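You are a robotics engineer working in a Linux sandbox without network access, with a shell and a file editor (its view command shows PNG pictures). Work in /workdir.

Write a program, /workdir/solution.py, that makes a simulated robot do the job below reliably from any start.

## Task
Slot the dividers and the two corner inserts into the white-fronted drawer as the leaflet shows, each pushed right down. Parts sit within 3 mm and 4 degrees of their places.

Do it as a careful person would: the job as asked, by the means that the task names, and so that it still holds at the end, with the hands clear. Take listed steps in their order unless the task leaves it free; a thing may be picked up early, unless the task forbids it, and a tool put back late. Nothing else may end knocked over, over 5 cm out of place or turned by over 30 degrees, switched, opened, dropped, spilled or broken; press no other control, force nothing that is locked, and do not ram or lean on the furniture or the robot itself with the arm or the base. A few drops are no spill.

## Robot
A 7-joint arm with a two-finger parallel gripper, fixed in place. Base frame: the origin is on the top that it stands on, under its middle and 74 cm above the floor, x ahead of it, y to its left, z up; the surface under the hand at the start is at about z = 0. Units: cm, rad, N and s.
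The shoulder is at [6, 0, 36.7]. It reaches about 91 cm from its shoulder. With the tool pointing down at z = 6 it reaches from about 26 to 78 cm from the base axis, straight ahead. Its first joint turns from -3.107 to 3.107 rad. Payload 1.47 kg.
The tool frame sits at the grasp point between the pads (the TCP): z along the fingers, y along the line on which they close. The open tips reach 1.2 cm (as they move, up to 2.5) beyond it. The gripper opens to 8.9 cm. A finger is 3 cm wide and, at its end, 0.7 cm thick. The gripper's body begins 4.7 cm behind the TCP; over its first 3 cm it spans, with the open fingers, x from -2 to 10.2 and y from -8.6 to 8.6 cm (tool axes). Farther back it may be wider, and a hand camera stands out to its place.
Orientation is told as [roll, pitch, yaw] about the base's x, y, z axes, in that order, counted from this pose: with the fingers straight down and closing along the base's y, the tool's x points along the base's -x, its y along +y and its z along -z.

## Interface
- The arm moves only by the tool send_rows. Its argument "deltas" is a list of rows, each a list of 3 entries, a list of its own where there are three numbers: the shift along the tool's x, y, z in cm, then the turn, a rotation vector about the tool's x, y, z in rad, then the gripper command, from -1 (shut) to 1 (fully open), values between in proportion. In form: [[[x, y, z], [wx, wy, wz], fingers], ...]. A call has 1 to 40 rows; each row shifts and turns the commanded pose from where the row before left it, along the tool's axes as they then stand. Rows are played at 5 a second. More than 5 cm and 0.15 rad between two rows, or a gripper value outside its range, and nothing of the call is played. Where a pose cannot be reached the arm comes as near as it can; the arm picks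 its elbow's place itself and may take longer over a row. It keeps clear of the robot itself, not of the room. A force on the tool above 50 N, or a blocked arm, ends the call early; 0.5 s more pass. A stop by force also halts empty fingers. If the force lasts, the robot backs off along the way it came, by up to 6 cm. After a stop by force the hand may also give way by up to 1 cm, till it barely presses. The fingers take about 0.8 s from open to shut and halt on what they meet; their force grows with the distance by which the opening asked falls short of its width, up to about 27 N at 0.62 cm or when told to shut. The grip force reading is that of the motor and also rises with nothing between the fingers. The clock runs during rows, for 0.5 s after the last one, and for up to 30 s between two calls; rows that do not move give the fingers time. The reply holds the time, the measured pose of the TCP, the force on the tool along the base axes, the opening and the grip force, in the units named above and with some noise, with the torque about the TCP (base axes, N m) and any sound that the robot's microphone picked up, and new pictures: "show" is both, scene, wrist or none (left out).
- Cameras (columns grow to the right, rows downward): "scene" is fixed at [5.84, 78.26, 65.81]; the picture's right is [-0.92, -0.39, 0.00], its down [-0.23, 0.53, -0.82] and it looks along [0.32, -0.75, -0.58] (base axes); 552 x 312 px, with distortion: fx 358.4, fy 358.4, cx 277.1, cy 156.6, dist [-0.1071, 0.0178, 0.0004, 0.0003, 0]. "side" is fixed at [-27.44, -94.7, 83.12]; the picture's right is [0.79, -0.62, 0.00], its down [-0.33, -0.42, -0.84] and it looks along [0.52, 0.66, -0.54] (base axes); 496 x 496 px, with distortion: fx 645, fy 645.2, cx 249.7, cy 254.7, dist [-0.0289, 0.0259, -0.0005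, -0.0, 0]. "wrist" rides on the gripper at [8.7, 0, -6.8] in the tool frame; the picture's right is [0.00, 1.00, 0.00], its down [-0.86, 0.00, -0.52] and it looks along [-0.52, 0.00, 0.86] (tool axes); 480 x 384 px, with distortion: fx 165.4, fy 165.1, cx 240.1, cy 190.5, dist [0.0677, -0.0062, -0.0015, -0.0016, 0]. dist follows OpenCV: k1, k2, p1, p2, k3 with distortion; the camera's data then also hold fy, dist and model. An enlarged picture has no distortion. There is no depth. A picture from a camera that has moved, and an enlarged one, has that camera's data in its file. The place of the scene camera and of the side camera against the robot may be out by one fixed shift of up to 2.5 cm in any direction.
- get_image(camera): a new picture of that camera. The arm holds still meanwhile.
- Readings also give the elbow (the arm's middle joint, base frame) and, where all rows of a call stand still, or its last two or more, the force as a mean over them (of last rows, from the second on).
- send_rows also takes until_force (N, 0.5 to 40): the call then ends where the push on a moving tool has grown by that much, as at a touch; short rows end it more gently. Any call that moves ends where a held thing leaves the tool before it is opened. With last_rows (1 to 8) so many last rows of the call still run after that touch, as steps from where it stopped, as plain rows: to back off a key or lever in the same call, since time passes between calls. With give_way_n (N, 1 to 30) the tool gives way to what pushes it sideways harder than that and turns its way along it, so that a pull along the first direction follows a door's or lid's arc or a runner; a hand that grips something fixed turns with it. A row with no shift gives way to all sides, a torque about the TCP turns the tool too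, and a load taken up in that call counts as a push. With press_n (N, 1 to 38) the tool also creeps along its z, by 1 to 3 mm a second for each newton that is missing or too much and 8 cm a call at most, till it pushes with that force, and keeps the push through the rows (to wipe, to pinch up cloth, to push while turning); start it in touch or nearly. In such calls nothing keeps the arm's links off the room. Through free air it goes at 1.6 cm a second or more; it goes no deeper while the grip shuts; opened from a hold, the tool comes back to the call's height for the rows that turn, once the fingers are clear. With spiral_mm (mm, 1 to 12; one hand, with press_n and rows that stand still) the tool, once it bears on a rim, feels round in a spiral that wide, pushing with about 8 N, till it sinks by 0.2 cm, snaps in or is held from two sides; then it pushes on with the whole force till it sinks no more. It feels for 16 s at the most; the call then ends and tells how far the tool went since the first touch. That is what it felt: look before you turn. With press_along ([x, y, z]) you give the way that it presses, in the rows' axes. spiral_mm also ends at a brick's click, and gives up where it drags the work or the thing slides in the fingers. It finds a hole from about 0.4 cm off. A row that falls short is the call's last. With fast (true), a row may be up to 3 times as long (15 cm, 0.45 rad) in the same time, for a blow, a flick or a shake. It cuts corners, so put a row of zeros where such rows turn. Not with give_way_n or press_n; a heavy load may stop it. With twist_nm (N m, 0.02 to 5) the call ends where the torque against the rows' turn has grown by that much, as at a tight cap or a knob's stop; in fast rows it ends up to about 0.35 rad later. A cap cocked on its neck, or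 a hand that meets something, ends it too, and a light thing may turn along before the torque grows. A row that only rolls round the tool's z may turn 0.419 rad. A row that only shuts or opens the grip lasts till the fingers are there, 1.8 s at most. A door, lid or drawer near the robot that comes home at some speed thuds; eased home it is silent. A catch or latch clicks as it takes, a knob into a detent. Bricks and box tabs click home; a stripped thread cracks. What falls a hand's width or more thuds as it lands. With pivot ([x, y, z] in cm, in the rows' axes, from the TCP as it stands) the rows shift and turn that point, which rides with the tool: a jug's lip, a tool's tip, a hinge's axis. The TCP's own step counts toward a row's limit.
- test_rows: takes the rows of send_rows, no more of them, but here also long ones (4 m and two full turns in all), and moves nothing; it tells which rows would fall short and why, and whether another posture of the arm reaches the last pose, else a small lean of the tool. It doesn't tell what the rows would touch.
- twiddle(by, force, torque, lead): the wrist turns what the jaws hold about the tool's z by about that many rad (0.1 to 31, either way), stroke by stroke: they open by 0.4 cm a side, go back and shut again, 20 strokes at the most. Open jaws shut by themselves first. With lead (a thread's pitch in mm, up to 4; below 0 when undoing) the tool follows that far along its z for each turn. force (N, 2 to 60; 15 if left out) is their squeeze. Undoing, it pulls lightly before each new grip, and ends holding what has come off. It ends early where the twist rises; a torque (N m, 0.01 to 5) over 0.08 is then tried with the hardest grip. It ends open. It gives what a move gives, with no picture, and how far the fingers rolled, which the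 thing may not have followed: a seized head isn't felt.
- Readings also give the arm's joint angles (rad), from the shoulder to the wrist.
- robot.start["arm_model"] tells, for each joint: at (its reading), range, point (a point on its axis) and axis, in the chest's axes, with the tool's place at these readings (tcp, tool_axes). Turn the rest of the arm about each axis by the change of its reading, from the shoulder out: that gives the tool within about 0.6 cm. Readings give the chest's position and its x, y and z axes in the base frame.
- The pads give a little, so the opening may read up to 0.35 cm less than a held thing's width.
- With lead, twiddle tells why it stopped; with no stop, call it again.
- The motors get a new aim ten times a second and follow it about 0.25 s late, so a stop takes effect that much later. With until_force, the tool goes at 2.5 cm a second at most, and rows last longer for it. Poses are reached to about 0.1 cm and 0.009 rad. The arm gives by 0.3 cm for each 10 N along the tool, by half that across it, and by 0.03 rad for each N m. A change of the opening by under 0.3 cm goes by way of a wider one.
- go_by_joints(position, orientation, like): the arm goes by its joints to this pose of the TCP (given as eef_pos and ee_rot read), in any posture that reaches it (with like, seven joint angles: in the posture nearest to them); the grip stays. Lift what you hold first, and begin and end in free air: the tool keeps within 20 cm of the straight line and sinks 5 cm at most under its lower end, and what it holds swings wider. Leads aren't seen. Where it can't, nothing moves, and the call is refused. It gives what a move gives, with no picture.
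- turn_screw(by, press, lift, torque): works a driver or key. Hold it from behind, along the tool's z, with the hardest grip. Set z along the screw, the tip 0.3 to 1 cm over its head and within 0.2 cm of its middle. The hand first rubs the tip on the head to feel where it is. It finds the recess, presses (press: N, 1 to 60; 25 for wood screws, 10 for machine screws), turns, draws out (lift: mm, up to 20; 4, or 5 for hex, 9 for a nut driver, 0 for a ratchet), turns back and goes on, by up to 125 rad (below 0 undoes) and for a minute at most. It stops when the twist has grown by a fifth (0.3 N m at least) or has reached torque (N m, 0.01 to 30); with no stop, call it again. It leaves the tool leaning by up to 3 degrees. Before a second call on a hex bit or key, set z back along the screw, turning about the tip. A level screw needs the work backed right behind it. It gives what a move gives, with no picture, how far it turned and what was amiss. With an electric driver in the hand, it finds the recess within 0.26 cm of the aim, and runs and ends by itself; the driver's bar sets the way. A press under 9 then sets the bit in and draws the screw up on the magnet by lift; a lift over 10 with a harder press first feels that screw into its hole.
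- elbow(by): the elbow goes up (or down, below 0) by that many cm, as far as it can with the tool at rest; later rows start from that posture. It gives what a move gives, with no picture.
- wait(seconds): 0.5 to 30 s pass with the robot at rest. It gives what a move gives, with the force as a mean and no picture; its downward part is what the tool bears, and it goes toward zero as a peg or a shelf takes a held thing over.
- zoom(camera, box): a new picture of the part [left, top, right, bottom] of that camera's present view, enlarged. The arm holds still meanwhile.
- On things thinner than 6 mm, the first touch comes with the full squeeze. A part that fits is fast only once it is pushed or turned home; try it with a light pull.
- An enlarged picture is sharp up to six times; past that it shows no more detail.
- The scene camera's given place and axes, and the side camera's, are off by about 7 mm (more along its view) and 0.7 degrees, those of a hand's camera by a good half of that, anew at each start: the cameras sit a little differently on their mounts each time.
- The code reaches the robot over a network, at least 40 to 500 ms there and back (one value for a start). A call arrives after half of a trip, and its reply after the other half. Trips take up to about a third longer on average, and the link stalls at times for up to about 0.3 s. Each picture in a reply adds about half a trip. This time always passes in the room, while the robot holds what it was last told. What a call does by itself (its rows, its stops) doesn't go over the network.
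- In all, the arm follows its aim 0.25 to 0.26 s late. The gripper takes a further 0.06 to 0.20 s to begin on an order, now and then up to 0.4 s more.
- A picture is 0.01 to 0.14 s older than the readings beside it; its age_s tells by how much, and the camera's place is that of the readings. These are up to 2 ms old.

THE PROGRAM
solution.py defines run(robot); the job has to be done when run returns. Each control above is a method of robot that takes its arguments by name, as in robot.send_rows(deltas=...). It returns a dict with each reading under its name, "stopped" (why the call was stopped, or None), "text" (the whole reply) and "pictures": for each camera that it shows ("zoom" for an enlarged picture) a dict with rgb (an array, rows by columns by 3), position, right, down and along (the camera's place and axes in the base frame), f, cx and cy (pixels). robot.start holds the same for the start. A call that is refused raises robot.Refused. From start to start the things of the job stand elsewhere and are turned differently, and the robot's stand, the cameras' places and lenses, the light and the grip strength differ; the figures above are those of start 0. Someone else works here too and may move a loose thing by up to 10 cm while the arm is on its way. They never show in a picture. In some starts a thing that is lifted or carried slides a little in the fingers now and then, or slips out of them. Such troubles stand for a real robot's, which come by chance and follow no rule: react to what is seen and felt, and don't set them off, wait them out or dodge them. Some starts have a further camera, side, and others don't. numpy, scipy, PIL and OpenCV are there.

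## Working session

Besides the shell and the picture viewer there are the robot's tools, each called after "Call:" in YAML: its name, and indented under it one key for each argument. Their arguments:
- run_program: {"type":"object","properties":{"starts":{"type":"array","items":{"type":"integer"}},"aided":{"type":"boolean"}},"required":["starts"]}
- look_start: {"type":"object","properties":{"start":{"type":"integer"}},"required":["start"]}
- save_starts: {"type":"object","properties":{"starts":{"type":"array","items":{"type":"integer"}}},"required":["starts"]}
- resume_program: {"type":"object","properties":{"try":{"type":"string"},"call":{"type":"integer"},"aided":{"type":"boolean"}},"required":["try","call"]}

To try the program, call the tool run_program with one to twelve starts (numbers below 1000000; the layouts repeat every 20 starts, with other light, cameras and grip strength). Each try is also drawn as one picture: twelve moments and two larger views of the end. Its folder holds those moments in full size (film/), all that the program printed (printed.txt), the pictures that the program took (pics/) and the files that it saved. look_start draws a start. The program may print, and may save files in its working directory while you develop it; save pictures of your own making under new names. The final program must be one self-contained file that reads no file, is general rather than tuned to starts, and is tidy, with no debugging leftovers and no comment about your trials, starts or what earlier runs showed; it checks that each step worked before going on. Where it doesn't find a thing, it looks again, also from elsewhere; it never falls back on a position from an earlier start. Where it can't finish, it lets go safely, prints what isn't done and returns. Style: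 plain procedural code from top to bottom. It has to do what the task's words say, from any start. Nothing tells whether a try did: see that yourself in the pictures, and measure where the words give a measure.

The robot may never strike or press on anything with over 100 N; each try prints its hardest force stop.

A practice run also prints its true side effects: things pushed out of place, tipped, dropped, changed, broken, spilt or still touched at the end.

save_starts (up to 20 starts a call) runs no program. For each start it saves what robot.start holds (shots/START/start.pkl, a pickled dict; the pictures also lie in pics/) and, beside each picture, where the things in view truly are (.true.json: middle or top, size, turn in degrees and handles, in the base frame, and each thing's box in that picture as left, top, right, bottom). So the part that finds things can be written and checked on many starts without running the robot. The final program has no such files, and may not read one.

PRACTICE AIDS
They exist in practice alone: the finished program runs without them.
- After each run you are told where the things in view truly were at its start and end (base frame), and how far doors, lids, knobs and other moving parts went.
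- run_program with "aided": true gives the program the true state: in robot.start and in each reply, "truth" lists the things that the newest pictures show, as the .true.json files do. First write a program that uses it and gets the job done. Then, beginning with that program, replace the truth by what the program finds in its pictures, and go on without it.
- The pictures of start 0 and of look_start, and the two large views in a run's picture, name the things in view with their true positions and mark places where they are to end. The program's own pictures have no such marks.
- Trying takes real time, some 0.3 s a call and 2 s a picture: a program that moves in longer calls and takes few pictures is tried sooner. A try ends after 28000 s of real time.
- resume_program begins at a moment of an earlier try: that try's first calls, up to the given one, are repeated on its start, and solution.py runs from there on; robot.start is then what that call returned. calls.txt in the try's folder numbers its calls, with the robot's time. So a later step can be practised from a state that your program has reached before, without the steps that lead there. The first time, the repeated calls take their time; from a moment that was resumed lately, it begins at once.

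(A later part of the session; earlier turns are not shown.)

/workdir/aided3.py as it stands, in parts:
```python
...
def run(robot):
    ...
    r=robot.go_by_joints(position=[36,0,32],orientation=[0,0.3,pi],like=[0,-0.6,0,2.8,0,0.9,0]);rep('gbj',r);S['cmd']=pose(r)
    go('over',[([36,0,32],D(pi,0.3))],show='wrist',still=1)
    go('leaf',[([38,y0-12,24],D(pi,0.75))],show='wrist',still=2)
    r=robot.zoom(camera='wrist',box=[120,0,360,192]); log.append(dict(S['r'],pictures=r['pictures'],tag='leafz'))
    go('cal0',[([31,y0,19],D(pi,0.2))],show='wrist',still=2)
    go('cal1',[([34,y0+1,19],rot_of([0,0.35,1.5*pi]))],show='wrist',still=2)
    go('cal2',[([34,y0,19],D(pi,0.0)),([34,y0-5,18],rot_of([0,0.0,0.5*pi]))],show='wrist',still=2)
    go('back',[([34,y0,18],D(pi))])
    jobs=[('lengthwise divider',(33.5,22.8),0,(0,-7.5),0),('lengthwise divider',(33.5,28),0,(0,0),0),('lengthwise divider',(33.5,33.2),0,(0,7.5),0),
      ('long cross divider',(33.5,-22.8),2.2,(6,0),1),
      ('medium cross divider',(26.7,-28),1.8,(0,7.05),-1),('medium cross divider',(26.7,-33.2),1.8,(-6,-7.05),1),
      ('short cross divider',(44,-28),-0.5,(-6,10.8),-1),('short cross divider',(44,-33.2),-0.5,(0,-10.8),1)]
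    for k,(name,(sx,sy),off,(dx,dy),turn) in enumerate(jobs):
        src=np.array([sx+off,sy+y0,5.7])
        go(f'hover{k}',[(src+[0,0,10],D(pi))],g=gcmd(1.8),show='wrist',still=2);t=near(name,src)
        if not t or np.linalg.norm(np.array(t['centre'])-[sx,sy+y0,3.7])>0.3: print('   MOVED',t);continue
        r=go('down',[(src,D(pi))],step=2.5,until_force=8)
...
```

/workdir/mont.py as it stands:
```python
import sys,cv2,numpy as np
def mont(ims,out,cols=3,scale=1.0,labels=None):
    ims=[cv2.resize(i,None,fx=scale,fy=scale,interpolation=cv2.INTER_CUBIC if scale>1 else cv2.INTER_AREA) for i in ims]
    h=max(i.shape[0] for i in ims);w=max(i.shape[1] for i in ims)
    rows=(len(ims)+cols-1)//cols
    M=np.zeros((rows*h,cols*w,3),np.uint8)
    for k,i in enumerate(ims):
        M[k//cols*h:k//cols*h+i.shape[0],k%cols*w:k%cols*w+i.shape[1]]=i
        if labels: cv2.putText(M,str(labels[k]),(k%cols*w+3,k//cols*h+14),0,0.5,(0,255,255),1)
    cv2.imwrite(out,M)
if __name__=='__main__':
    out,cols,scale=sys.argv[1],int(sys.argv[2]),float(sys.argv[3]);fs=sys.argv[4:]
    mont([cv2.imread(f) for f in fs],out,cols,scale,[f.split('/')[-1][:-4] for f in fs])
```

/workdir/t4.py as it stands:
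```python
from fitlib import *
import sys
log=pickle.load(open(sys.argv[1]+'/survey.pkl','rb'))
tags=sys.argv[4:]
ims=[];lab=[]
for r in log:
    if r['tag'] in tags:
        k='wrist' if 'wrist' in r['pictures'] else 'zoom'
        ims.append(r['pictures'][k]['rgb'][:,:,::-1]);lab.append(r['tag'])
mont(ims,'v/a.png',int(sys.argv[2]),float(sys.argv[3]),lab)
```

View /workdir/v/a.png

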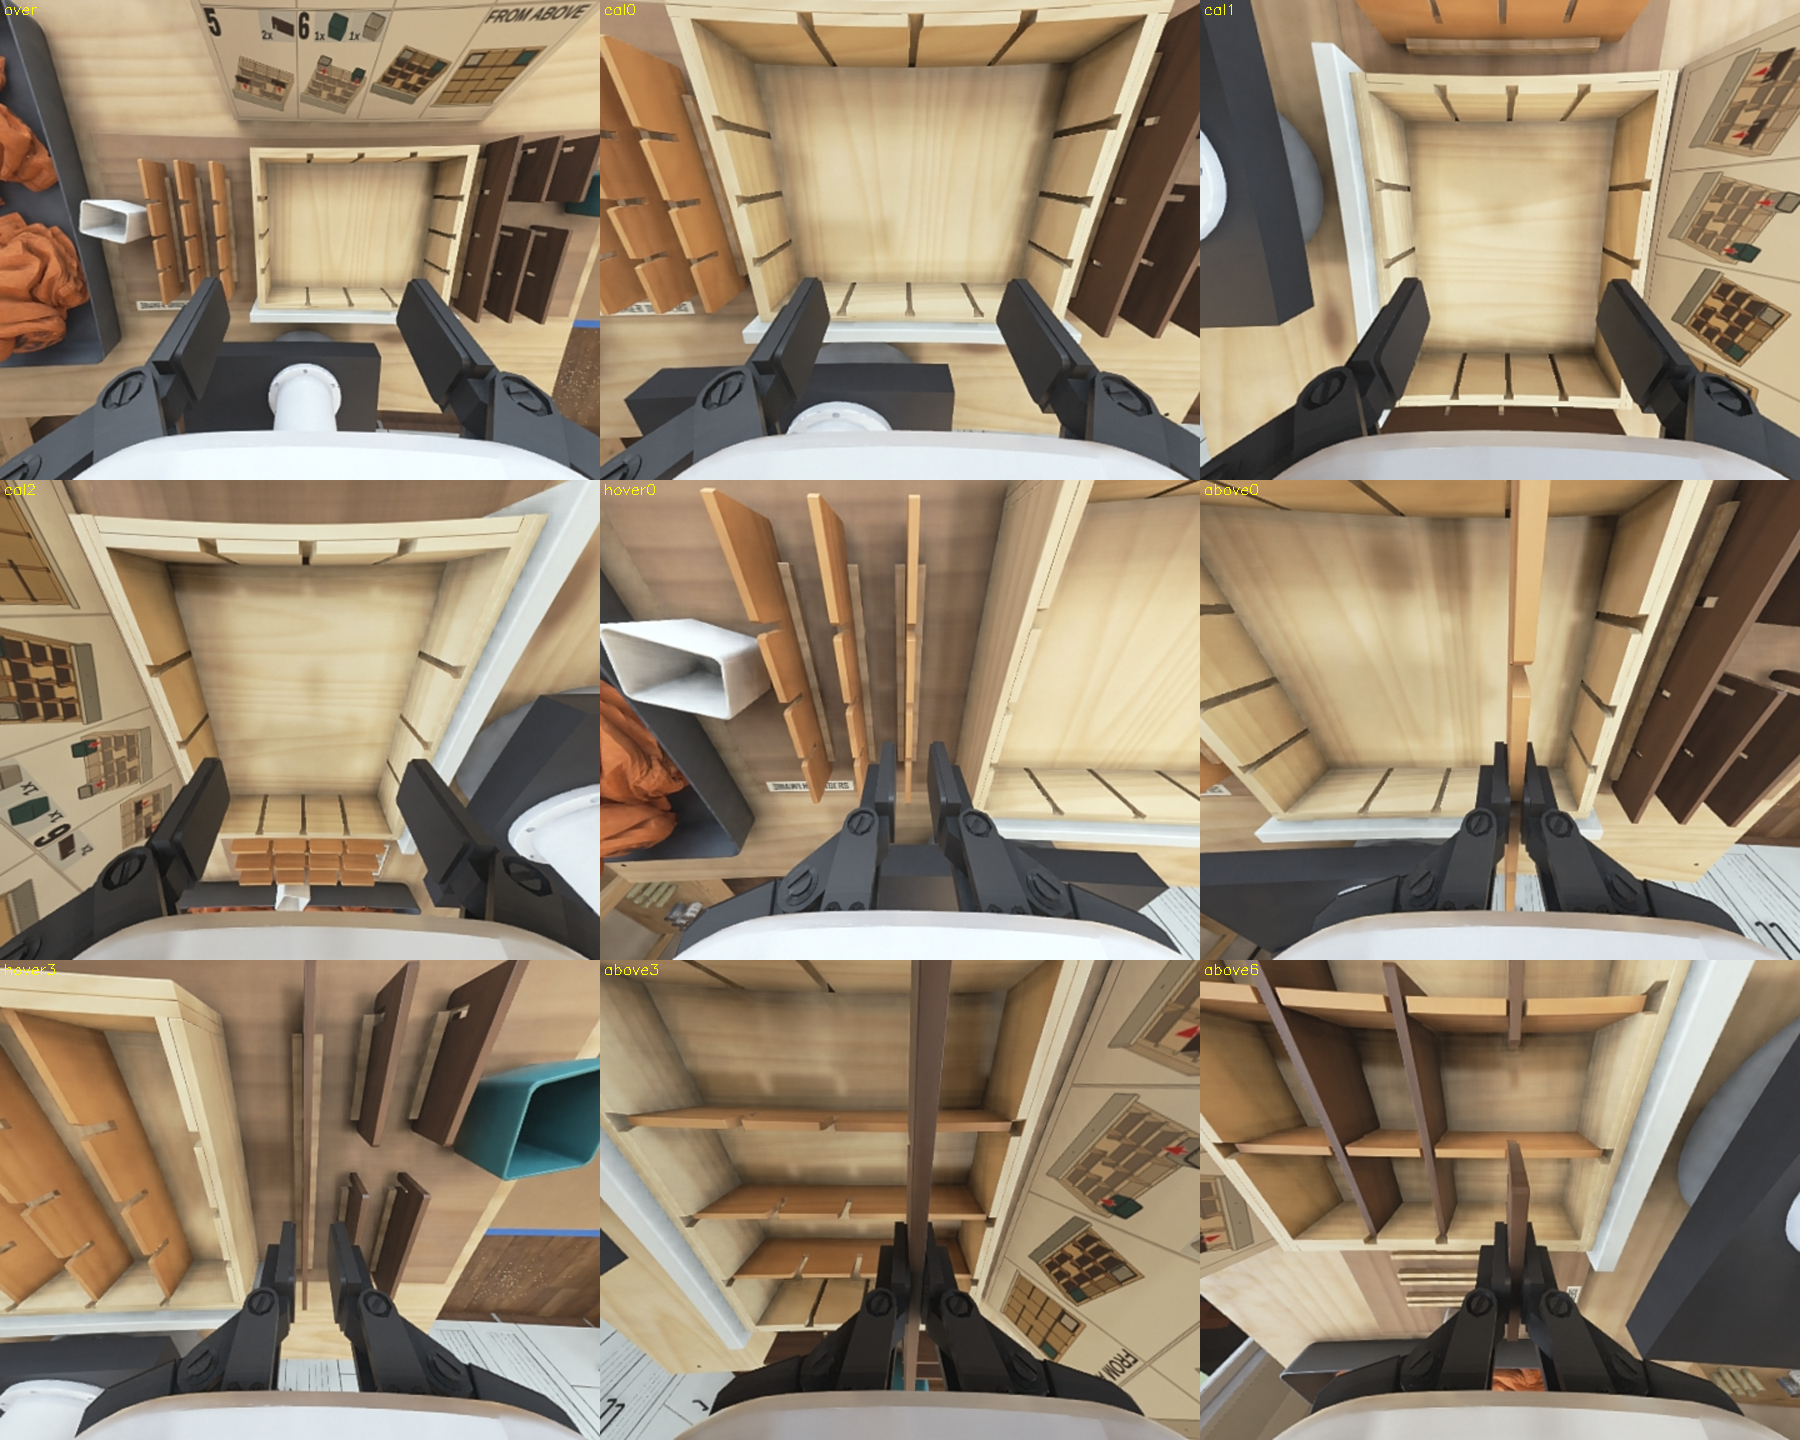

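```bash
cd /workdir && python - <<'E'
import pickle,numpy as np
for d in ('003_start0','004_start0','005_start0'):
    L=pickle.load(open(f'runs/{d}/survey.pkl','rb'))
    print(d,[(i,l.get('tag'),list(l['pictures'])[0][0]) for i,l in enumerate(L)] if isinstance(L,list) else type(L))
E
python t4.py runs/005_start0 4 0.9 abovez0 abovez3 abovez4 abovez6 liftz0 liftz3 liftz4 liftz6
```

```text
003_start0 [(0, None, 'w'), (1, None, 'z'), (2, None, 'w'), (3, None, 'w'), (4, None, 'w'), (5, None, 'z'), (6, None, 'w'), (7, None, 'z'), (8, None, 'z'), (9, None, 'w'), (10, None, 'z'), (11, None, 'w'), (12, None, 'w'), (13, None, 'w'), (14, None, 'w'), (15, None, 'z'), (16, None, 'w'), (17, None, 'w'), (18, None, 'w'), (19, None, 'z'), (20, None, 'w'), (21, None, 'z'), (22, None, 'w'), (23, None, 'z'), (24, None, 'w'), (25, None, 'w'), (26, None, 'w'), (27, None, 'z')]Traceback (most recent call last):
  File "<stdin>", line 4, in <module>
IndexError: list index out of range
```

```bash
cd /workdir && python - <<'E'
import pickle,numpy as np
from mont import mont
for d in ('004_start0','005_start0'):
    L=pickle.load(open(f'runs/{d}/survey.pkl','rb'))
    print(d,[(i,l.get('tag'),''.join(k[0] for k in l['pictures'])) for i,l in enumerate(L) if l.get('pictures')])
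L=pickle.load(open(f'runs/004_start0/survey.pkl','rb'))
ims=[(i,l['pictures']['zoom']['rgb'][:,:,::-1]) for i,l in enumerate(L) if 'zoom' in l.get('pictures',{})]
print([m.shape for i,m in ims])
mont([m for i,m in ims][:12],'v/a.png',4,0.9,[i for i,m in ims])
E
```

```text
004_start0 [(31, None, 'w'), (32, None, 'w'), (33, None, 'z'), (34, None, 'w'), (35, None, 'w'), (36, None, 'z'), (37, None, 'w'), (38, None, 'z'), (39, None, 'z'), (40, None, 'w'), (41, None, 'z'), (42, None, 'z'), (43, None, 'w'), (44, None, 'z'), (45, None, 'w'), (46, None, 'z'), (47, None, 'w'), (48, None, 'w'), (49, None, 'z'), (50, None, 'z'), (51, None, 'z'), (52, None, 'z')]
005_start0 [(0, 'over', 'w'), (1, 'cal0', 'w'), (2, 'cal1', 'w'), (3, 'cal2', 'w'), (4, 'hover0', 'w'), (5, 'grip0', 'w'), (6, 'gripz0', 'z'), (7, 'lift0', 'w'), (8, 'liftz0', 'z'), (9, 'above0', 'w'), (10, 'abovez0', 'z'), (11, 'insert0', 'w'), (12, 'up0', 'w'), (13, 'hover1', 'w'), (14, 'grip1', 'w'), (15, 'gripz1', 'z'), (16, 'lift1', 'w'), (17, 'liftz1', 'z'), (18, 'above1', 'w'), (19, 'abovez1', 'z'), (20, 'insert1', 'w'), (21, 'up1', 'w'), (22, 'hover2', 'w'), (23, 'grip2', 'w'), (24, 'gripz2', 'z'), (25, 'lift2', 'w'), (26, 'liftz2', 'z'), (27, 'above2', 'w'), (28, 'abovez2', 'z'), (29, 'insert2', 'w'), (30, 'up2', 'w'), (31, 'hover3', 'w'), (32, 'grip3', 'w'), (33, 'gripz3', 'z'), (34, 'lift3', 'w'), (35, 'liftz3', 'z'), (36, 'above3', 'w'), (37, 'abovez3', 'z'), (38, 'insert3', 'w'), (39, 'up3', 'w'), (40, 'hover4', 'w'), (41, 'grip4', 'w'), (42, 'gripz4', 'z'), (43, 'lift4', 'w'), (44, 'liftz4', 'z'), (45, 'above4', 'w'), (46, 'abovez4', 'z'), (47, 'insert4', 'w'), (48, 'up4', 'w'), (49, 'hover5', 'w'), (50, 'grip5', 'w'), (51, 'gripz5', 'z'), (52, 'lift5', 'w'), (53, 'liftz5', 'z'), (54, 'above5', 'w'), (55, 'abovez5',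 'z'), (56, 'insert5', 'w'), (57, 'up5', 'w'), (58, 'hover6', 'w'), (59, 'grip6', 'w'), (60, 'gripz6', 'z'), (61, 'lift6', 'w'), (62, 'liftz6', 'z'), (63, 'above6', 'w'), (64, 'abovez6', 'z'), (65, 'insert6', 'w'), (66, 'up6', 'w'), (67, 'hover7', 'w'), (68, 'grip7', 'w'), (69, 'gripz7', 'z'), (70, 'lift7', 'w'), (71, 'liftz7', 'z'), (72, 'above7', 'w'), (73, 'abovez7', 'z'), (74, 'insert7', 'w'), (75, 'up7', 'w'), (76, 'find0', 'w'), (77, 'ihover0', 'w'), (78, 'igrip0', 'w'), (79, 'ilift0', 'w'), (80, 'iabove0', 'w'), (81, 'iinsert0', 'w'), (82, 'iup0', 'w'), (83, 'find1', 'w'), (84, 'ihover1', 'w'), (85, 'igrip1', 'w'), (86, 'ilift1', 'w'), (87, 'iabove1', 'w'), (88, 'iinsert1', 'w'), (89, 'iup1', 'w'), (90, 'final', 'sw')]
[(384, 480, 3), (384, 480, 3), (496, 496, 3), (315, 552, 3), (496, 496, 3), (315, 552, 3), (384, 480, 3), (384, 480, 3), (384, 480, 3), (496, 496, 3), (496, 496, 3), (315, 552, 3)]
```

View /workdir/v/a.png

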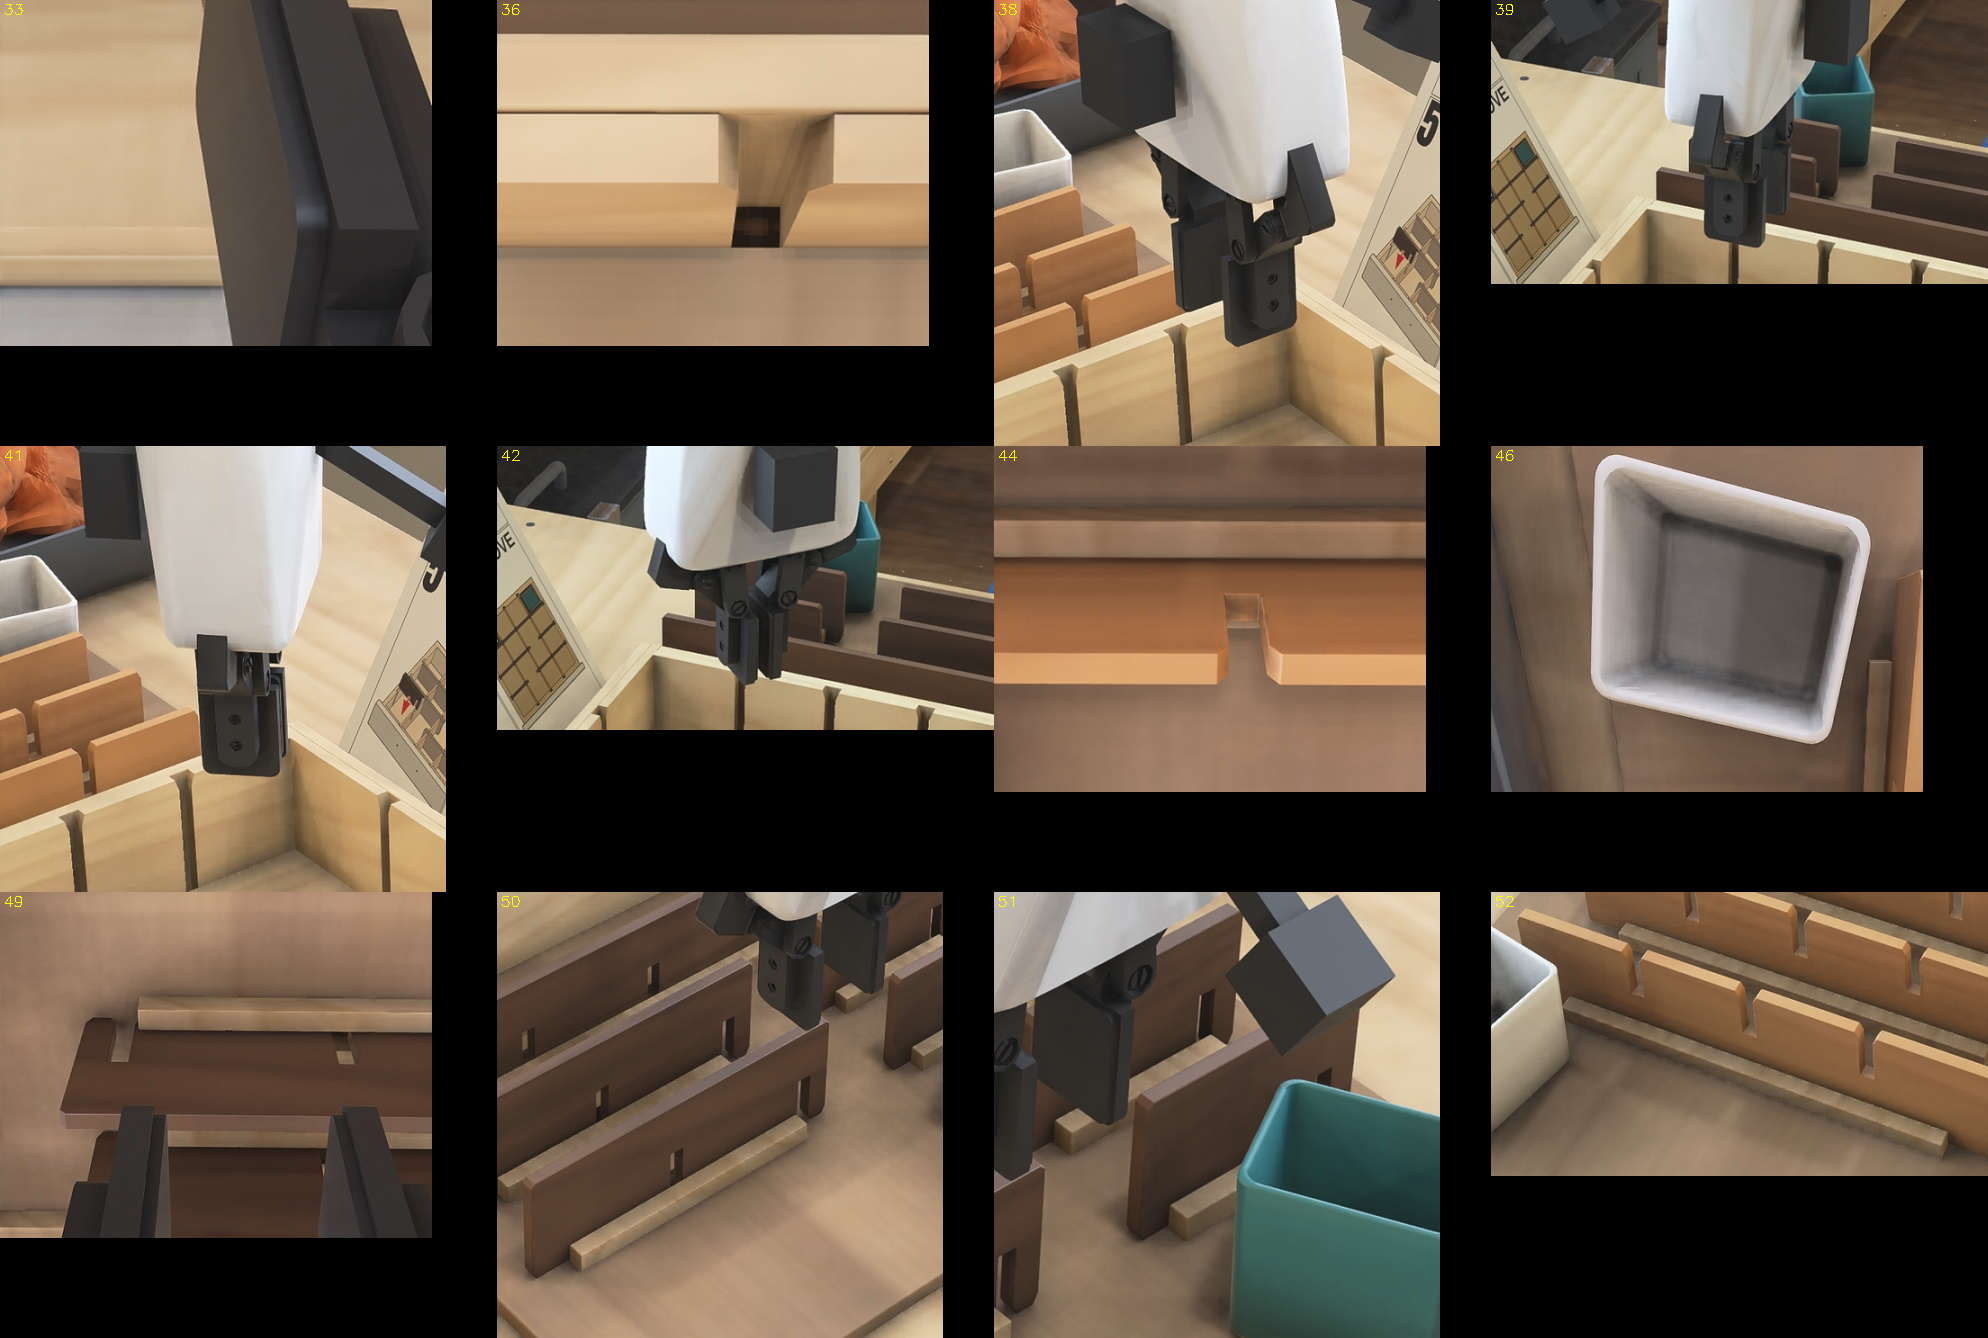

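```bash
mkdir -p /workdir/src && cd /workdir && cat > src/a_geo.py <<'E'
"""Fit the dividers and the corner inserts into the white-fronted drawer.

All things are found with the hand camera, by fitting models of the kit to its
pictures. Lengths are in cm. A pose is a 4 x 4 matrix. The drawer's frame has
its origin under the middle of the inside, on the board that it stands on, with
x away from the white front and z up.
"""
import cv2
import numpy as np
from scipy.ndimage import gaussian_filter1d, map_coordinates
from scipy.optimize import least_squares
from scipy.spatial.transform import Rotation

PI = np.pi
X, Y, Z = np.eye(3)

# The drawer.
INNER_X, INNER_Y, WALL, RIM, FLOOR = 12.0, 15.0, 1.3, 7.0, 0.8
FRONT_X, FRONT_Y, FRONT_TOP = -15.0, 17.5, 8.2
PITCH_X, PITCH_Y, GROOVE, GROOVE_DEPTH = 6.0, 7.5, 0.68, 0.6

# The parts. A divider's x runs along it, away from the end that goes into the wall.
THICK, HEIGHT = 0.6, 5.5
CUP = np.array([6.8, 5.4, 6.2])
DIVIDERS = {  # length, places of the notches, edge that they open to, colour
    "lengthwise": (24.9, (-6.0, 0.0, 6.0), 1, "orange"),
    "long": (30.9, (-7.5, 0.0, 7.5), -1, "walnut"),
    "medium": (16.8, (-0.45, 7.05), -1, "walnut"),
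    "short": (9.3, (3.3,), -1, "walnut"),
}

# The leaflet's steps in their order: part, x and y of its middle, turn of its x.
LEAFLET = [
    ("lengthwise", 0.0, -7.5, 0.0),
    ("lengthwise", 0.0, 0.0, 0.0),
    ("lengthwise", 0.0, 7.5, 0.0),
    ("long", 6.0, 0.0, PI / 2),
    ("medium", 0.0, 7.05, -PI / 2),
    ("medium", -6.0, -7.05, PI / 2),
    ("short", -6.0, 10.8, -PI / 2),
    ("short", 0.0, -10.8, PI / 2),
    ("teal", 9.15, -11.4, PI / 2),
    ("white", 9.15, 11.4, -PI / 2),
]


# ---------------------------------------------------------------- poses

def pose(place=(0, 0, 0), turn=(0, 0, 0)):
    """Pose from a place and a rotation vector. Stacks of them give a stack."""
    place, turn = np.broadcast_arrays(np.asarray(place, float), np.asarray(turn, float))
    T = np.zeros(place.shape[:-1] + (4, 4))
    T[..., :3, :3] = Rotation.from_rotvec(turn.copy()).as_matrix()
    T[..., :3, 3] = place
    T[..., 3, 3] = 1
    return T


def inv(T):
    return np.linalg.inv(T)


def carry(T, points):
    """Points given in the frame T, as seen from the frame that T is given in."""
    return np.asarray(points, float) @ np.swapaxes(T[..., :3, :3], -1, -2) + (
        T[:3, 3] if T.ndim == 2 else T[:, None, :3, 3])


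def turn_of(T):
    return Rotation.from_matrix(T[:3, :3]).as_rotvec()


def unit(v):
    return v / (np.linalg.norm(v, axis=-1, keepdims=True) + 1e-12)


def hand_pose(place, yaw=0.0, pitch=0.0, roll=0.0):
    """Fingers down, camera toward yaw. At a pitch of 0.54 the camera looks straight down."""
    return pose(place, yaw * Z) @ pose(turn=PI * X) @ pose(turn=pitch * Y) @ pose(turn=roll * X)


# ---------------------------------------------------------------- shapes

def sample_edges(segments, step=0.6):
    """Points along segments (start, end, way toward the brighter side if known)."""
    points, along, bright = [], [], []
    for a, b, side in segments:
        a, b = np.array(a, float), np.array(b, float)
        n = max(2, int(np.linalg.norm(b - a) / step))
        points += list(a + np.outer((np.arange(n) + 0.5) / n, b - a))
        along += [unit(b - a)] * n
        bright += [side] * n
    return dict(points=np.array(points), along=np.array(along), bright=np.array(bright, float))


def drawer_shape():
    a, b, none = INNER_X, INNER_Y, 0 * Z
    edges = [([FRONT_X, -16.5, FRONT_TOP], [FRONT_X, 16.5, FRONT_TOP], none),
             ([-a - WALL, -16.5, FRONT_TOP], [-a - WALL, 16.5, FRONT_TOP], none),
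             ([a + WALL, -b, RIM], [a + WALL, b, RIM], none)]
    boxes = [([FRONT_X, -FRONT_Y, 0], [-a - WALL, FRONT_Y, FRONT_TOP]), ([-a, -b, 0], [a, b, FLOOR])]
    for s in (-1, 1):
        edges.append(([-a, s * (b + WALL), RIM], [a, s * (b + WALL), RIM], -s * Y))
        for out, run, half, span, pitch in ((s * X, Y, a, b, PITCH_Y), (s * Y, X, b, a, PITCH_X)):
            stops = [-span - WALL, -pitch, 0, pitch, span + WALL]
            for u0, u1 in zip(stops, stops[1:]):
                corners = np.array([half * out + (u0 + GROOVE / 2) * run,
                                    (half + WALL) * out + (u1 - GROOVE / 2) * run + RIM * Z])
                boxes.append((corners.min(0), corners.max(0)))
                edges.append((half * out + (max(u0, -span) + 0.8) * run + RIM * Z,
                              half * out + (min(u1, span) - 0.8) * run + RIM * Z, none))
            corners = np.array([(half + GROOVE_DEPTH) * out - (span + WALL) * run,
                                (half + WALL) * out + (span + WALL) * run + RIM * Z])
            boxes.append((corners.min(0), corners.max(0)))
            for u in stops[1:-1]:
                for e in (-1, 1):
                    foot = half * out + (u + e * GROOVE / 2) * run
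                    edges.append((foot + 1.6 * Z, foot + 6.0 * Z, e * run))
    return dict(sample_edges(edges), boxes=np.array(boxes, float))


def divider_shape(length, notches, side, colour):
    a, t, h, c, n = length / 2, THICK / 2, HEIGHT / 2, 0.3, GROOVE / 2
    outline = [(a - c, h), (a, h - c), (a, c - h), (a - c, -h), (c - a, -h), (-a, c - h), (-a, h - c), (c - a, h)]
    for u in notches:
        outline += [(u - n - 0.18, h), (u - n, h - 0.4), (u - n, 0), (u + n, 0), (u + n, h - 0.4), (u + n + 0.18, h)]
    edges = []
    for (u0, v0), (u1, v1) in zip(outline, outline[1:] + outline[:1]):
        edges.append(([u0, -t, side * v0], [u0, t, side * v0], 0 * Z))
        if np.hypot(u1 - u0, v1 - v0) > 0.75 or abs(v0) + abs(v1) == 0:
            edges += [([u0, y, side * v0], [u1, y, side * v1], 0 * Z) for y in (-t, t)]
    stops = [-a - n, *notches, a + n]
    boxes = [([-a, -t, min(0, -side * h)], [a, t, max(0, -side * h)])]
    boxes += [([u0 + n, -t, min(0, side * h)], [u1 - n, t, max(0, side * h)]) for u0, u1 in zip(stops, stops[1:])]
    return dict(sample_edges(edges, 0.5), boxes=np.array(boxes, float), half=np.array([a, t, h]), colour=colour)


def cup_shape(colour):
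    a, b, h = CUP / 2
    w, r = 0.25, 0.7
    edges, boxes = [], [([-a, -b, -h], [a, b, w - h])]
    for s in (-1, 1):
        for inset, z in ((0, h), (w, h), (0, -h)):
            edges.append(([r - a, s * (b - inset), z], [a - r, s * (b - inset), z], 0 * Z))
            edges.append(([s * (a - inset), r - b, z], [s * (a - inset), b - r, z], 0 * Z))
        for lo, hi in (([-a, s * (b - w), -h], [a, s * b, h]), ([s * (a - w), -b, -h], [s * a, b, h])):
            boxes.append((np.minimum(lo, hi), np.maximum(lo, hi)))
    return dict(sample_edges(edges, 0.35), boxes=np.array(boxes, float), half=CUP / 2, colour=colour)


SHAPES = {name: divider_shape(*sizes) for name, sizes in DIVIDERS.items()}
SHAPES.update(drawer=drawer_shape(), teal=cup_shape("teal"), white=cup_shape("white"))


def tip_reach(opening):
    """How far the fingertips stand beyond the TCP."""
    return np.sqrt(5.5 ** 2 - (opening / 2 - 0.9) ** 2) - 3.0


def hand_boxes(opening):
    """The gripper and its camera as boxes in the tool's frame."""
    y, z = opening / 2, tip_reach(opening)
    boxes = [([-2.2, -5.4, -9.0], [2.2, 5.4, -4.7]), ([-4.2, -5.8, -17.0], [4.2, 5.8, -9.0]),
             ([6.9, -1.6, -10.5], [11.8, 1.6, -6.2])]
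    for lo, hi in (([-1.55, y, z - 3.4], [1.55, y + 0.8, z]), ([-1.55, y, z - 4.6], [1.55, y + 1.7, z - 3.4]),
                   ([-1.55, y - 0.2, z - 7.6], [1.55, y + 4.1, z - 4.6])):
        boxes += [(lo, hi), ([lo[0], -hi[1], lo[2]], [hi[0], -lo[1], hi[2]])]
    return np.array(boxes, float)


def ray_entry(eye, rays, T, boxes, shrink=0.0):
    """At what multiple of each ray it first enters one of the boxes of a body at T (inf if never)."""
    start = carry(inv(T), eye)
    rays = rays @ T[:3, :3]
    rays = np.where(np.abs(rays) < 1e-9, 1e-9, rays)
    first = np.full(len(rays), np.inf)
    for lo, hi in boxes:
        t0, t1 = (lo + shrink - start) / rays, (hi - shrink - start) / rays
        near, far = np.minimum(t0, t1).max(1), np.maximum(t0, t1).min(1)
        first = np.where((near < far) & (near > 0), np.minimum(first, near), first)
    return first
E
cat > src/b_see.py <<'E'


# ---------------------------------------------------------------- pictures

def tool_of(reply):
    turn = Rotation.from_euler("xyz", reply["ee_rot"]).as_rotvec()
    return pose(reply["eef_pos"], turn) @ pose(turn=PI * Y)


def make_view(picture, reply, mount):
    """A hand camera picture with its geometry. mount corrects the camera's given pose."""
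    given = np.eye(4)
    u, _, vt = np.linalg.svd(np.array([picture["right"], picture["down"], picture["along"]], float).T)
    given[:3, :3], given[:3, 3] = u @ vt, picture["position"]
    return dict(image=np.log(np.asarray(picture["rgb"], np.float32) + 16), given=given, camera=given @ mount,
                tool=tool_of(reply), opening=reply["opening"],
                f=np.array([picture["f"], picture.get("fy", picture["f"])]),
                centre=np.array([picture["cx"], picture["cy"]]), dist=picture.get("dist", np.zeros(5)))


def project(view, points, camera=None):
    """Pixels and depths of points in the base frame."""
    camera = view["camera"] if camera is None else camera
    q = (points - camera[:3, 3]) @ camera[:3, :3]
    depth = np.maximum(q[..., 2], 1e-3)
    x, y = q[..., 0] / depth, q[..., 1] / depth
    k1, k2, p1, p2, _ = view["dist"]
    r2 = np.minimum(x * x + y * y, 5)
    gain = 1 + k1 * r2 + k2 * r2 * r2
    flat = np.stack([x * gain + 2 * p1 * x * y + p2 * (r2 + 2 * x * x),
                     y * gain + p1 * (r2 + 2 * y * y) + 2 * p2 * x * y], -1)
    return flat * view["f"] + view["centre"], depth


def in_sight(view, points, bodies):
    """Which points are hidden neither by the bodies (pose, boxes) nor by the hand."""
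    eye = view["camera"][:3, 3]
    seen = ray_entry(eye, points - eye, view["tool"], hand_boxes(view["opening"]), -0.1) > 1
    for T, boxes in bodies:
        seen &= ray_entry(eye, points - eye, T, boxes, 0.04) > 1
    return seen


def find_edges(view, shape, T, bodies, reach):
    """Look for the shape's edges up to reach pixels from where the pose T puts them.

    Gives the numbers of the edge points in sight, the pixels found for them, the
    edges' normals in the picture and their strengths (0 where there is none).
    """
    points = carry(T, shape["points"])
    pixels, depth = project(view, points)
    along = project(view, points + 0.01 * shape["along"] @ T[:3, :3].T)[0] - pixels
    height, width = view["image"].shape[:2]
    usable = (depth > 1) & np.all((pixels > reach + 3) & (pixels < np.array([width, height]) - reach - 4), 1)
    usable &= np.linalg.norm(along, axis=1) * depth / view["f"][0] > 0.003
    index = np.flatnonzero(usable)
    index = index[in_sight(view, points[index], bodies + [(T, shape["boxes"])])]
    pixels, along = pixels[index], unit(along[index])
    normal = along[:, ::-1] * [-1, 1]
    toward = project(view, points[index] + 0.01 * shape["bright"][index] @ T[:3, :3].T)[0] - pixels
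    sign = np.sign((toward * normal).sum(1))[:, None]
    steps = np.arange(-reach - 1, reach + 1.01, 0.25)
    spots = (pixels[:, None, None] + steps[:, None] * normal[:, None, None]
             + np.array([-1, 0, 1])[:, None, None] * along[:, None, None])
    profile = np.stack([map_coordinates(view["image"][..., c], [spots[..., 1], spots[..., 0]], order=1).mean(1)
                        for c in range(3)], -1)
    slope = 4 * gaussian_filter1d(profile, 2.5, axis=1, order=1)[:, 3:-3]
    steps = steps[3:-3]
    size = np.sqrt((slope ** 2).mean(2))
    size = np.where(sign * slope.sum(2) < 0, 0, size)
    peak = (size[:, 1:-1] >= size[:, :-2]) & (size[:, 1:-1] > size[:, 2:])
    k = 1 + np.argmax(peak * size[:, 1:-1] / (1 + (steps[1:-1] / reach) ** 2), 1)
    a, b, c = (size[np.arange(len(k)), k + d] for d in (-1, 0, 1))
    offset = steps[k] + 0.125 * (a - c) / np.minimum(a - 2 * b + c, -1e-9)
    return index, pixels + offset[:, None] * normal, normal, b * peak.any(1)


def fit_pose(views, shape, T, slack, bodies, reaches, mount_slack=None):
    """Move a shape from the pose T till its edges lie on those in the views.

    slack tells how far it may shift and turn along its own axes. With
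    mount_slack the camera's mount is fitted too. Gives the pose and the share
    of the edges in sight that were matched.
    """
    slack = np.concatenate([slack, np.zeros(6) if mount_slack is None else mount_slack])
    free = slack > 0
    start, cameras, x, share = T, [view["camera"] for view in views], np.zeros(12), 0.0

    def unpack(values):
        x[free] = values
        return start @ pose(x[:3], x[3:6]), pose(x[6:9], x[9:])

    def misses(values):
        body, mount = unpack(values)
        points = carry(body, shape["points"])
        return np.concatenate([((project(view, points[index], camera @ mount)[0] - pixels) * normal).sum(1) * weight
                               for view, camera, (index, pixels, normal, weight) in zip(views, cameras, found)]
                              + [0.3 * values / slack[free]])

    for reach in reaches:
        found = [find_edges(view, shape, T, bodies, reach) for view in views]
        found = [(index, pixels, normal, np.clip(size / 0.04 - 0.25, 0, 1)) for index, pixels, normal, size in found]
        result = least_squares(misses, x[free], loss="cauchy", f_scale=0.2 * reach, x_scale=slack[free], max_nfev=25)
        T, mount = unpack(result.x)
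        for view, camera in zip(views, cameras):
            view["camera"] = camera @ mount
        weights = np.concatenate([weight for _, _, _, weight in found])
        share = np.sum((np.abs(result.fun[:len(weights)]) < 0.7 * weights) & (weights > 0.2)) / (len(weights) + 10)
    return T, share
E
cat > dev.py <<'E'
import numpy as np,pickle,cv2,glob,os,time,sys
for f in sorted(glob.glob('/workdir/src/[a-z]_*.py')): exec(compile(open(f).read(),f,'exec'))
from mont import mont
np.set_printoptions(precision=3,suppress=True,linewidth=190)
def rgb_of(v): return np.clip(np.exp(v['image'])-16+0.5,0,255).astype(np.uint8)
def canvas(v,scale=2): return cv2.resize(np.ascontiguousarray(rgb_of(v)[:,:,::-1]),None,fx=scale,fy=scale,interpolation=cv2.INTER_CUBIC)
def dots(im,uv,scale,col,r=12):
    for u in uv:
        if np.abs(u).max()<2000: cv2.circle(im,tuple(np.round(((u+0.5)*scale-0.5)*16).astype(int)),r,col,-1,cv2.LINE_AA,4)
def draw(im,v,shape,T,bodies=[],col=(0,255,0),scale=2):
    P=carry(T,shape['points']);uv,z=project(v,P);ok=(z>1)&in_sight(v,P,bodies+[(T,shape['boxes'])]);dots(im,uv[ok],scale,col)
def draw_boxes(im,v,T,boxes,col=(255,0,255),scale=2):
    for lo,hi in boxes:
        c=np.array([[a,b,d] for a in (lo[0],hi[0]) for b in (lo[1],hi[1]) for d in (lo[2],hi[2])])
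        for i in range(8):
            for k in (1,2,4):
                if not i&k:
                    uv,z=project(v,carry(T,np.linspace(c[i],c[i|k],25)));dots(im,uv[z>0.7],scale,col,9)
def things(r):
    t=r.get('truth') or [];return t['things'] if isinstance(t,dict) else t
def load(d): return pickle.load(open(f'/workdir/runs/{d}/survey.pkl','rb'))
def ypr(T): return np.degrees(Rotation.from_matrix(T[:3,:3]).as_euler('ZYX'))
E
cat > t5.py <<'E'
from dev import *
out={}
for d in sorted(os.listdir('runs')):
    if not (d[:3] in('005','007')) or not os.path.exists(f'runs/{d}/survey.pkl'): continue
    L=load(d);R={l['tag']:l for l in L}
    V=[make_view(R[t]['pictures']['wrist'],R[t],np.eye(4)) for t in ('over','cal0','cal1','cal2')]
    yc=[t for t in things(R['over']) if t['name']=='maple drawer box'][0]['centre'][1]
    t0=time.time()
    T,sh=fit_pose(V,SHAPES['drawer'],pose([34.3+0.5,yc-0.5,0.9]),[1,1,0.3,0,0,0.05],[],[12,8,5,3,2,1.5],[.5,.5,.5,.01,.01,.01])
    M=inv(V[0]['given'])@V[0]['camera'];out[d]=(T,M)
    print(d,T[:3,3]-[0,yc,0],ypr(T)[:1],round(sh,2),M[:3,3],np.degrees(turn_of(M)),round(time.time()-t0,1))
pickle.dump(out,open('cal.pkl','wb'))
ims=[]
for v in V:
    im=canvas(v);draw(im,v,SHAPES['drawer'],T);ims.append(im)
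draw_boxes(ims[1],V[1],V[1]['tool'],hand_boxes(8.86))
v=make_view(R['hover0']['pictures']['wrist'],R['hover0'],M);ims[0]=canvas(v);draw_boxes(ims[0],v,v['tool'],hand_boxes(v['opening']))
mont(ims,'v/a.png',2,1)
E
python t5.py
```

```text
005_start0 [34.336  0.006  0.909] [0.042] 0.95 [-0.608  0.071 -0.351] [ 0.167  0.213 -0.263] 1.2
007_start10 [34.267 -0.05   1.242] [-0.332] 0.71 [0.183 0.078 0.351] [ 0.599 -0.214  0.36 ] 1.4
007_start11 [34.348 -0.006  1.066] [-0.104] 0.93 [-0.551  0.356  0.352] [ 0.538 -0.434 -0.184] 1.3
007_start12 [34.346 -0.001  0.984] [-0.068] 0.84 [ 0.314 -0.094 -0.08 ] [ 0.571  0.266 -0.442] 1.6
007_start13 [34.316 -0.028  1.055] [-0.114] 0.84 [ 0.262  0.066 -0.025] [ 0.382 -0.232  0.278] 1.4
007_start14 [34.3    0.061  0.986] [-0.251] 0.89 [0.573 0.525 0.417] [ 0.142 -0.18   0.673] 1.3
007_start15 [34.343 -0.055  0.98 ] [-0.072] 0.97 [ 0.333  0.113 -0.582] [ 0.124 -0.064  0.224] 1.4
007_start16 [34.315  0.011  0.998] [-0.151] 0.93 [ 0.082  0.06  -0.377] [-0.093 -0.063  0.212] 1.4
007_start17 [34.371 -0.017  0.884] [-0.355] 0.79 [-0.124 -0.257 -0.09 ] [ 0.331 -0.001  0.087] 1.5
007_start7 [34.341  0.022  0.972] [-0.101] 0.95 [-0.06   0.01  -0.842] [ 0.192 -0.045  0.375] 1.3
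```

View /workdir/v/a.png

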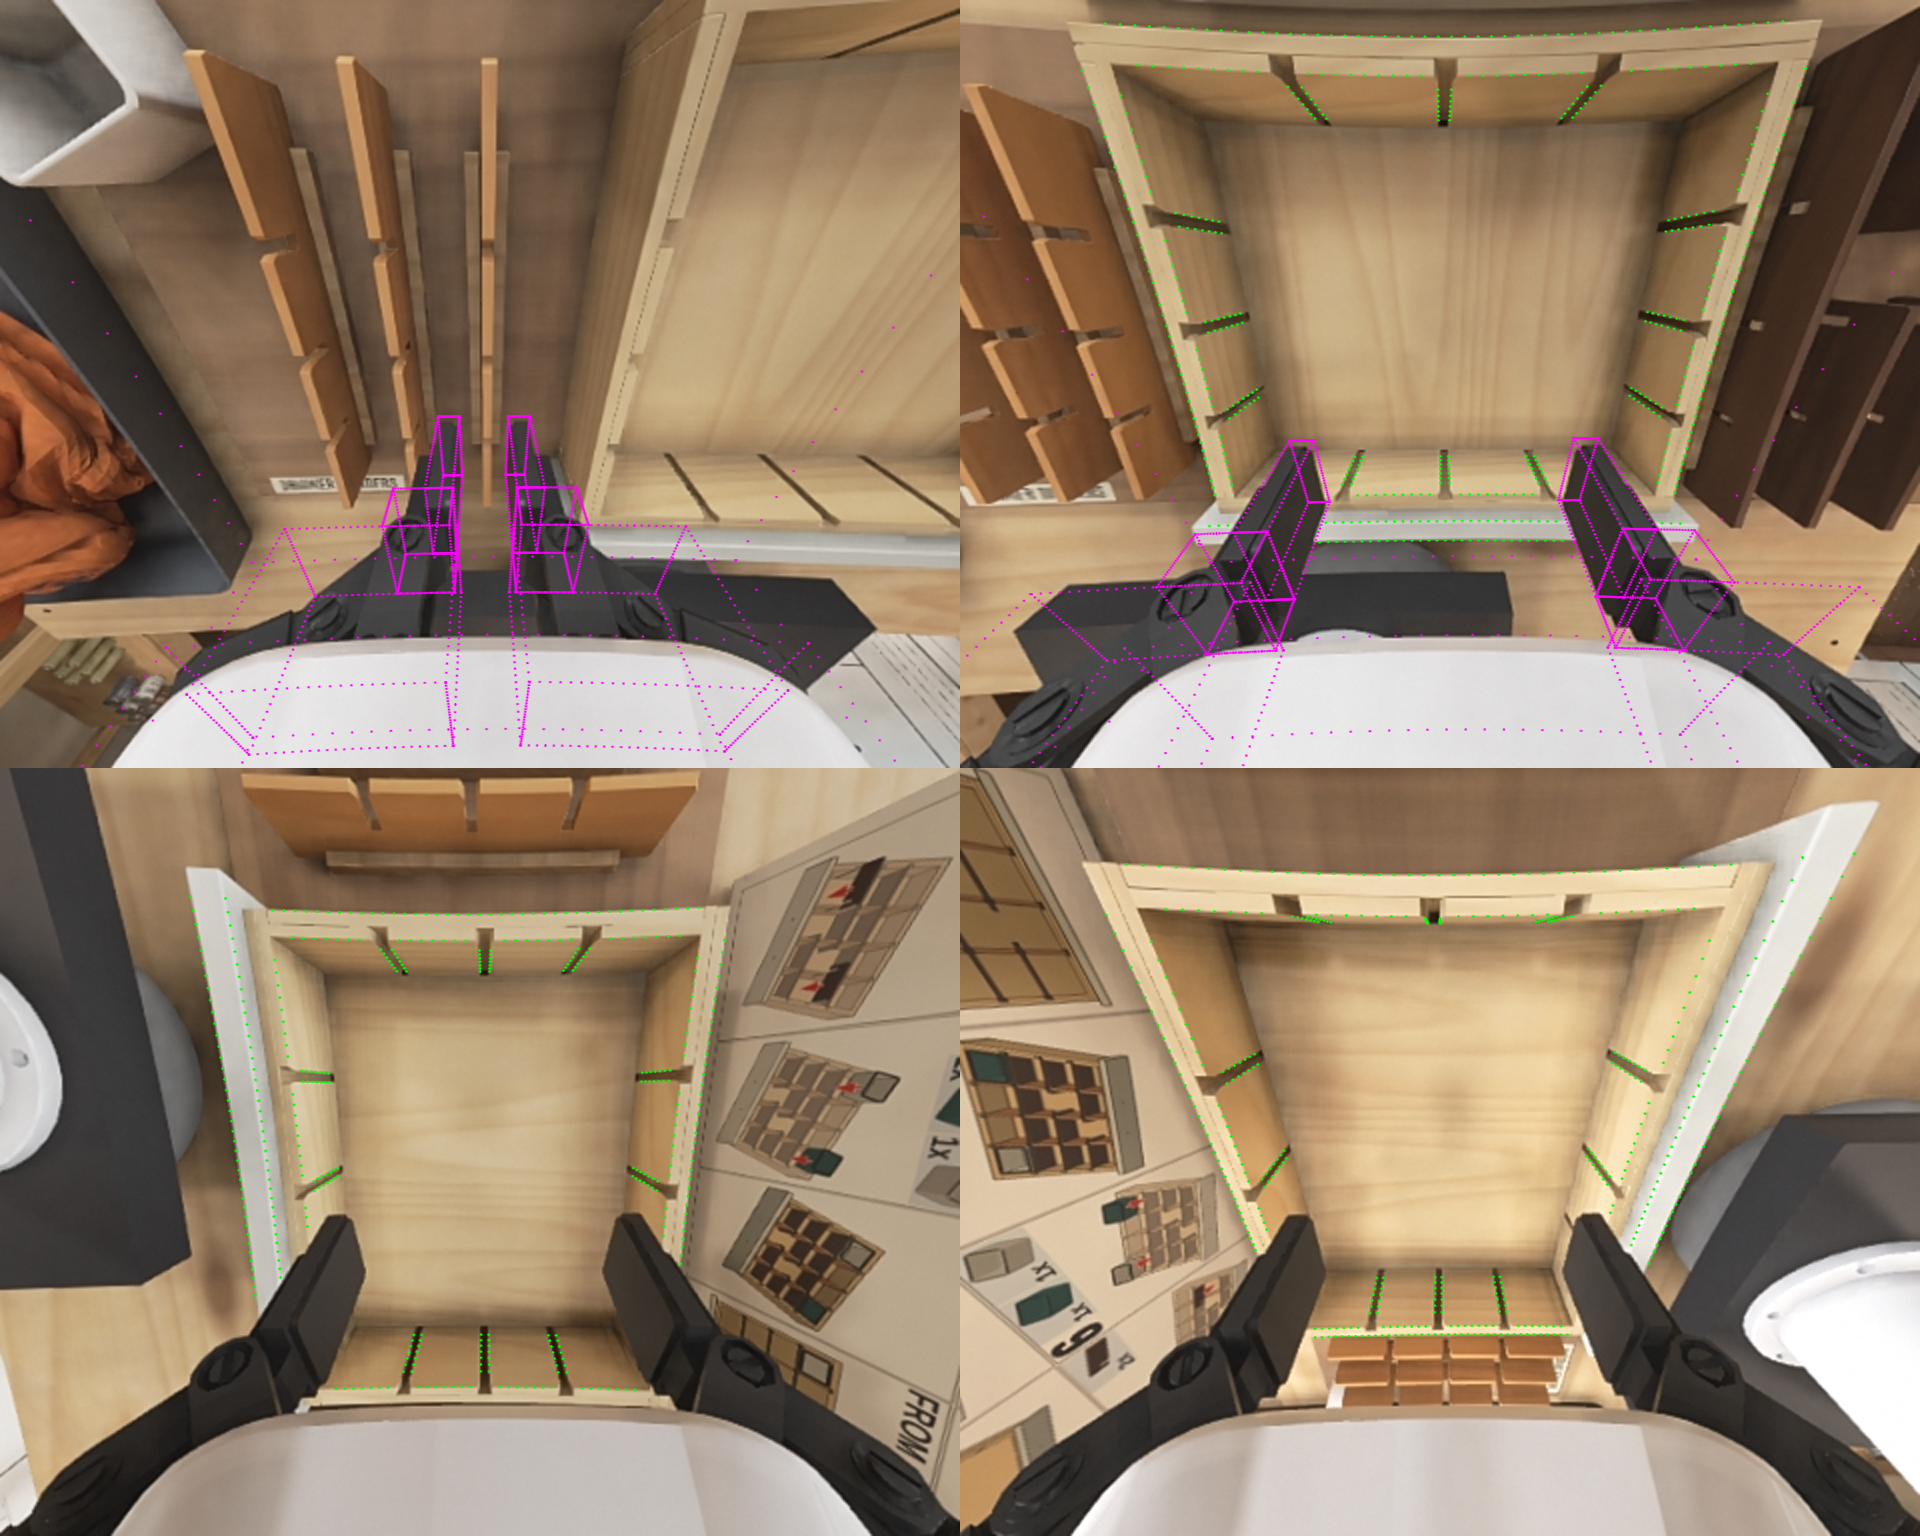

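```bash
cd /workdir && cat > t6.py <<'E'
from dev import *
L=load('004_start0');T,M=pickle.load(open('cal.pkl','rb'))['005_start0']
ims=[]
last=None
for i,l in enumerate(L):
    if 'eef_pos' in l: last=l
    if i in (38,39,41,42):
        v=make_view(l['pictures']['zoom'],last,np.eye(4));im=canvas(v,2)
        print(i,last['eef_pos'],last['ee_rot'],last['opening'],v['f'])
        ims.append(im)
L=load('005_start0');R={l['tag']:l for l in L}
for tag in ('hover0','cal0'):
    v=make_view(R[tag]['pictures']['wrist'],R[tag],M);im=canvas(v,5)
    y=v['opening']/2;z=tip_reach(v['opening'])
    for xx,col in ((1.5,(0,255,0)),(1.0,(0,255,255))):
        P=np.array([[xx,s*(y+dy),z-dz] for s in ((1,) if xx>1.2 else (-1,)) for dy in np.arange(0,4.1,0.5) for dz in np.arange(0,7.1,1)])
        dots(im,project(v,carry(v['tool'],P))[0],5,col,30)
    ims.append(im[950:1750,700:1700] if tag=='hover0' else im[950:1750,1400:2400])
mont([ims[0][100:900],ims[3],ims[4],ims[5]],'v/a.png',2,0.9)
E
python t6.py
```

```text
Traceback (most recent call last):
  File "/workdir/t6.py", line 8, in <module>
    v=make_view(l['pictures']['zoom'],last,np.eye(4));im=canvas(v,2)
  File "/workdir/src/b_see.py", line 16, in make_view
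    tool=tool_of(reply), opening=reply["opening"],
                                 ~~~~~^^^^^^^^^^^
KeyError: 'opening'
```

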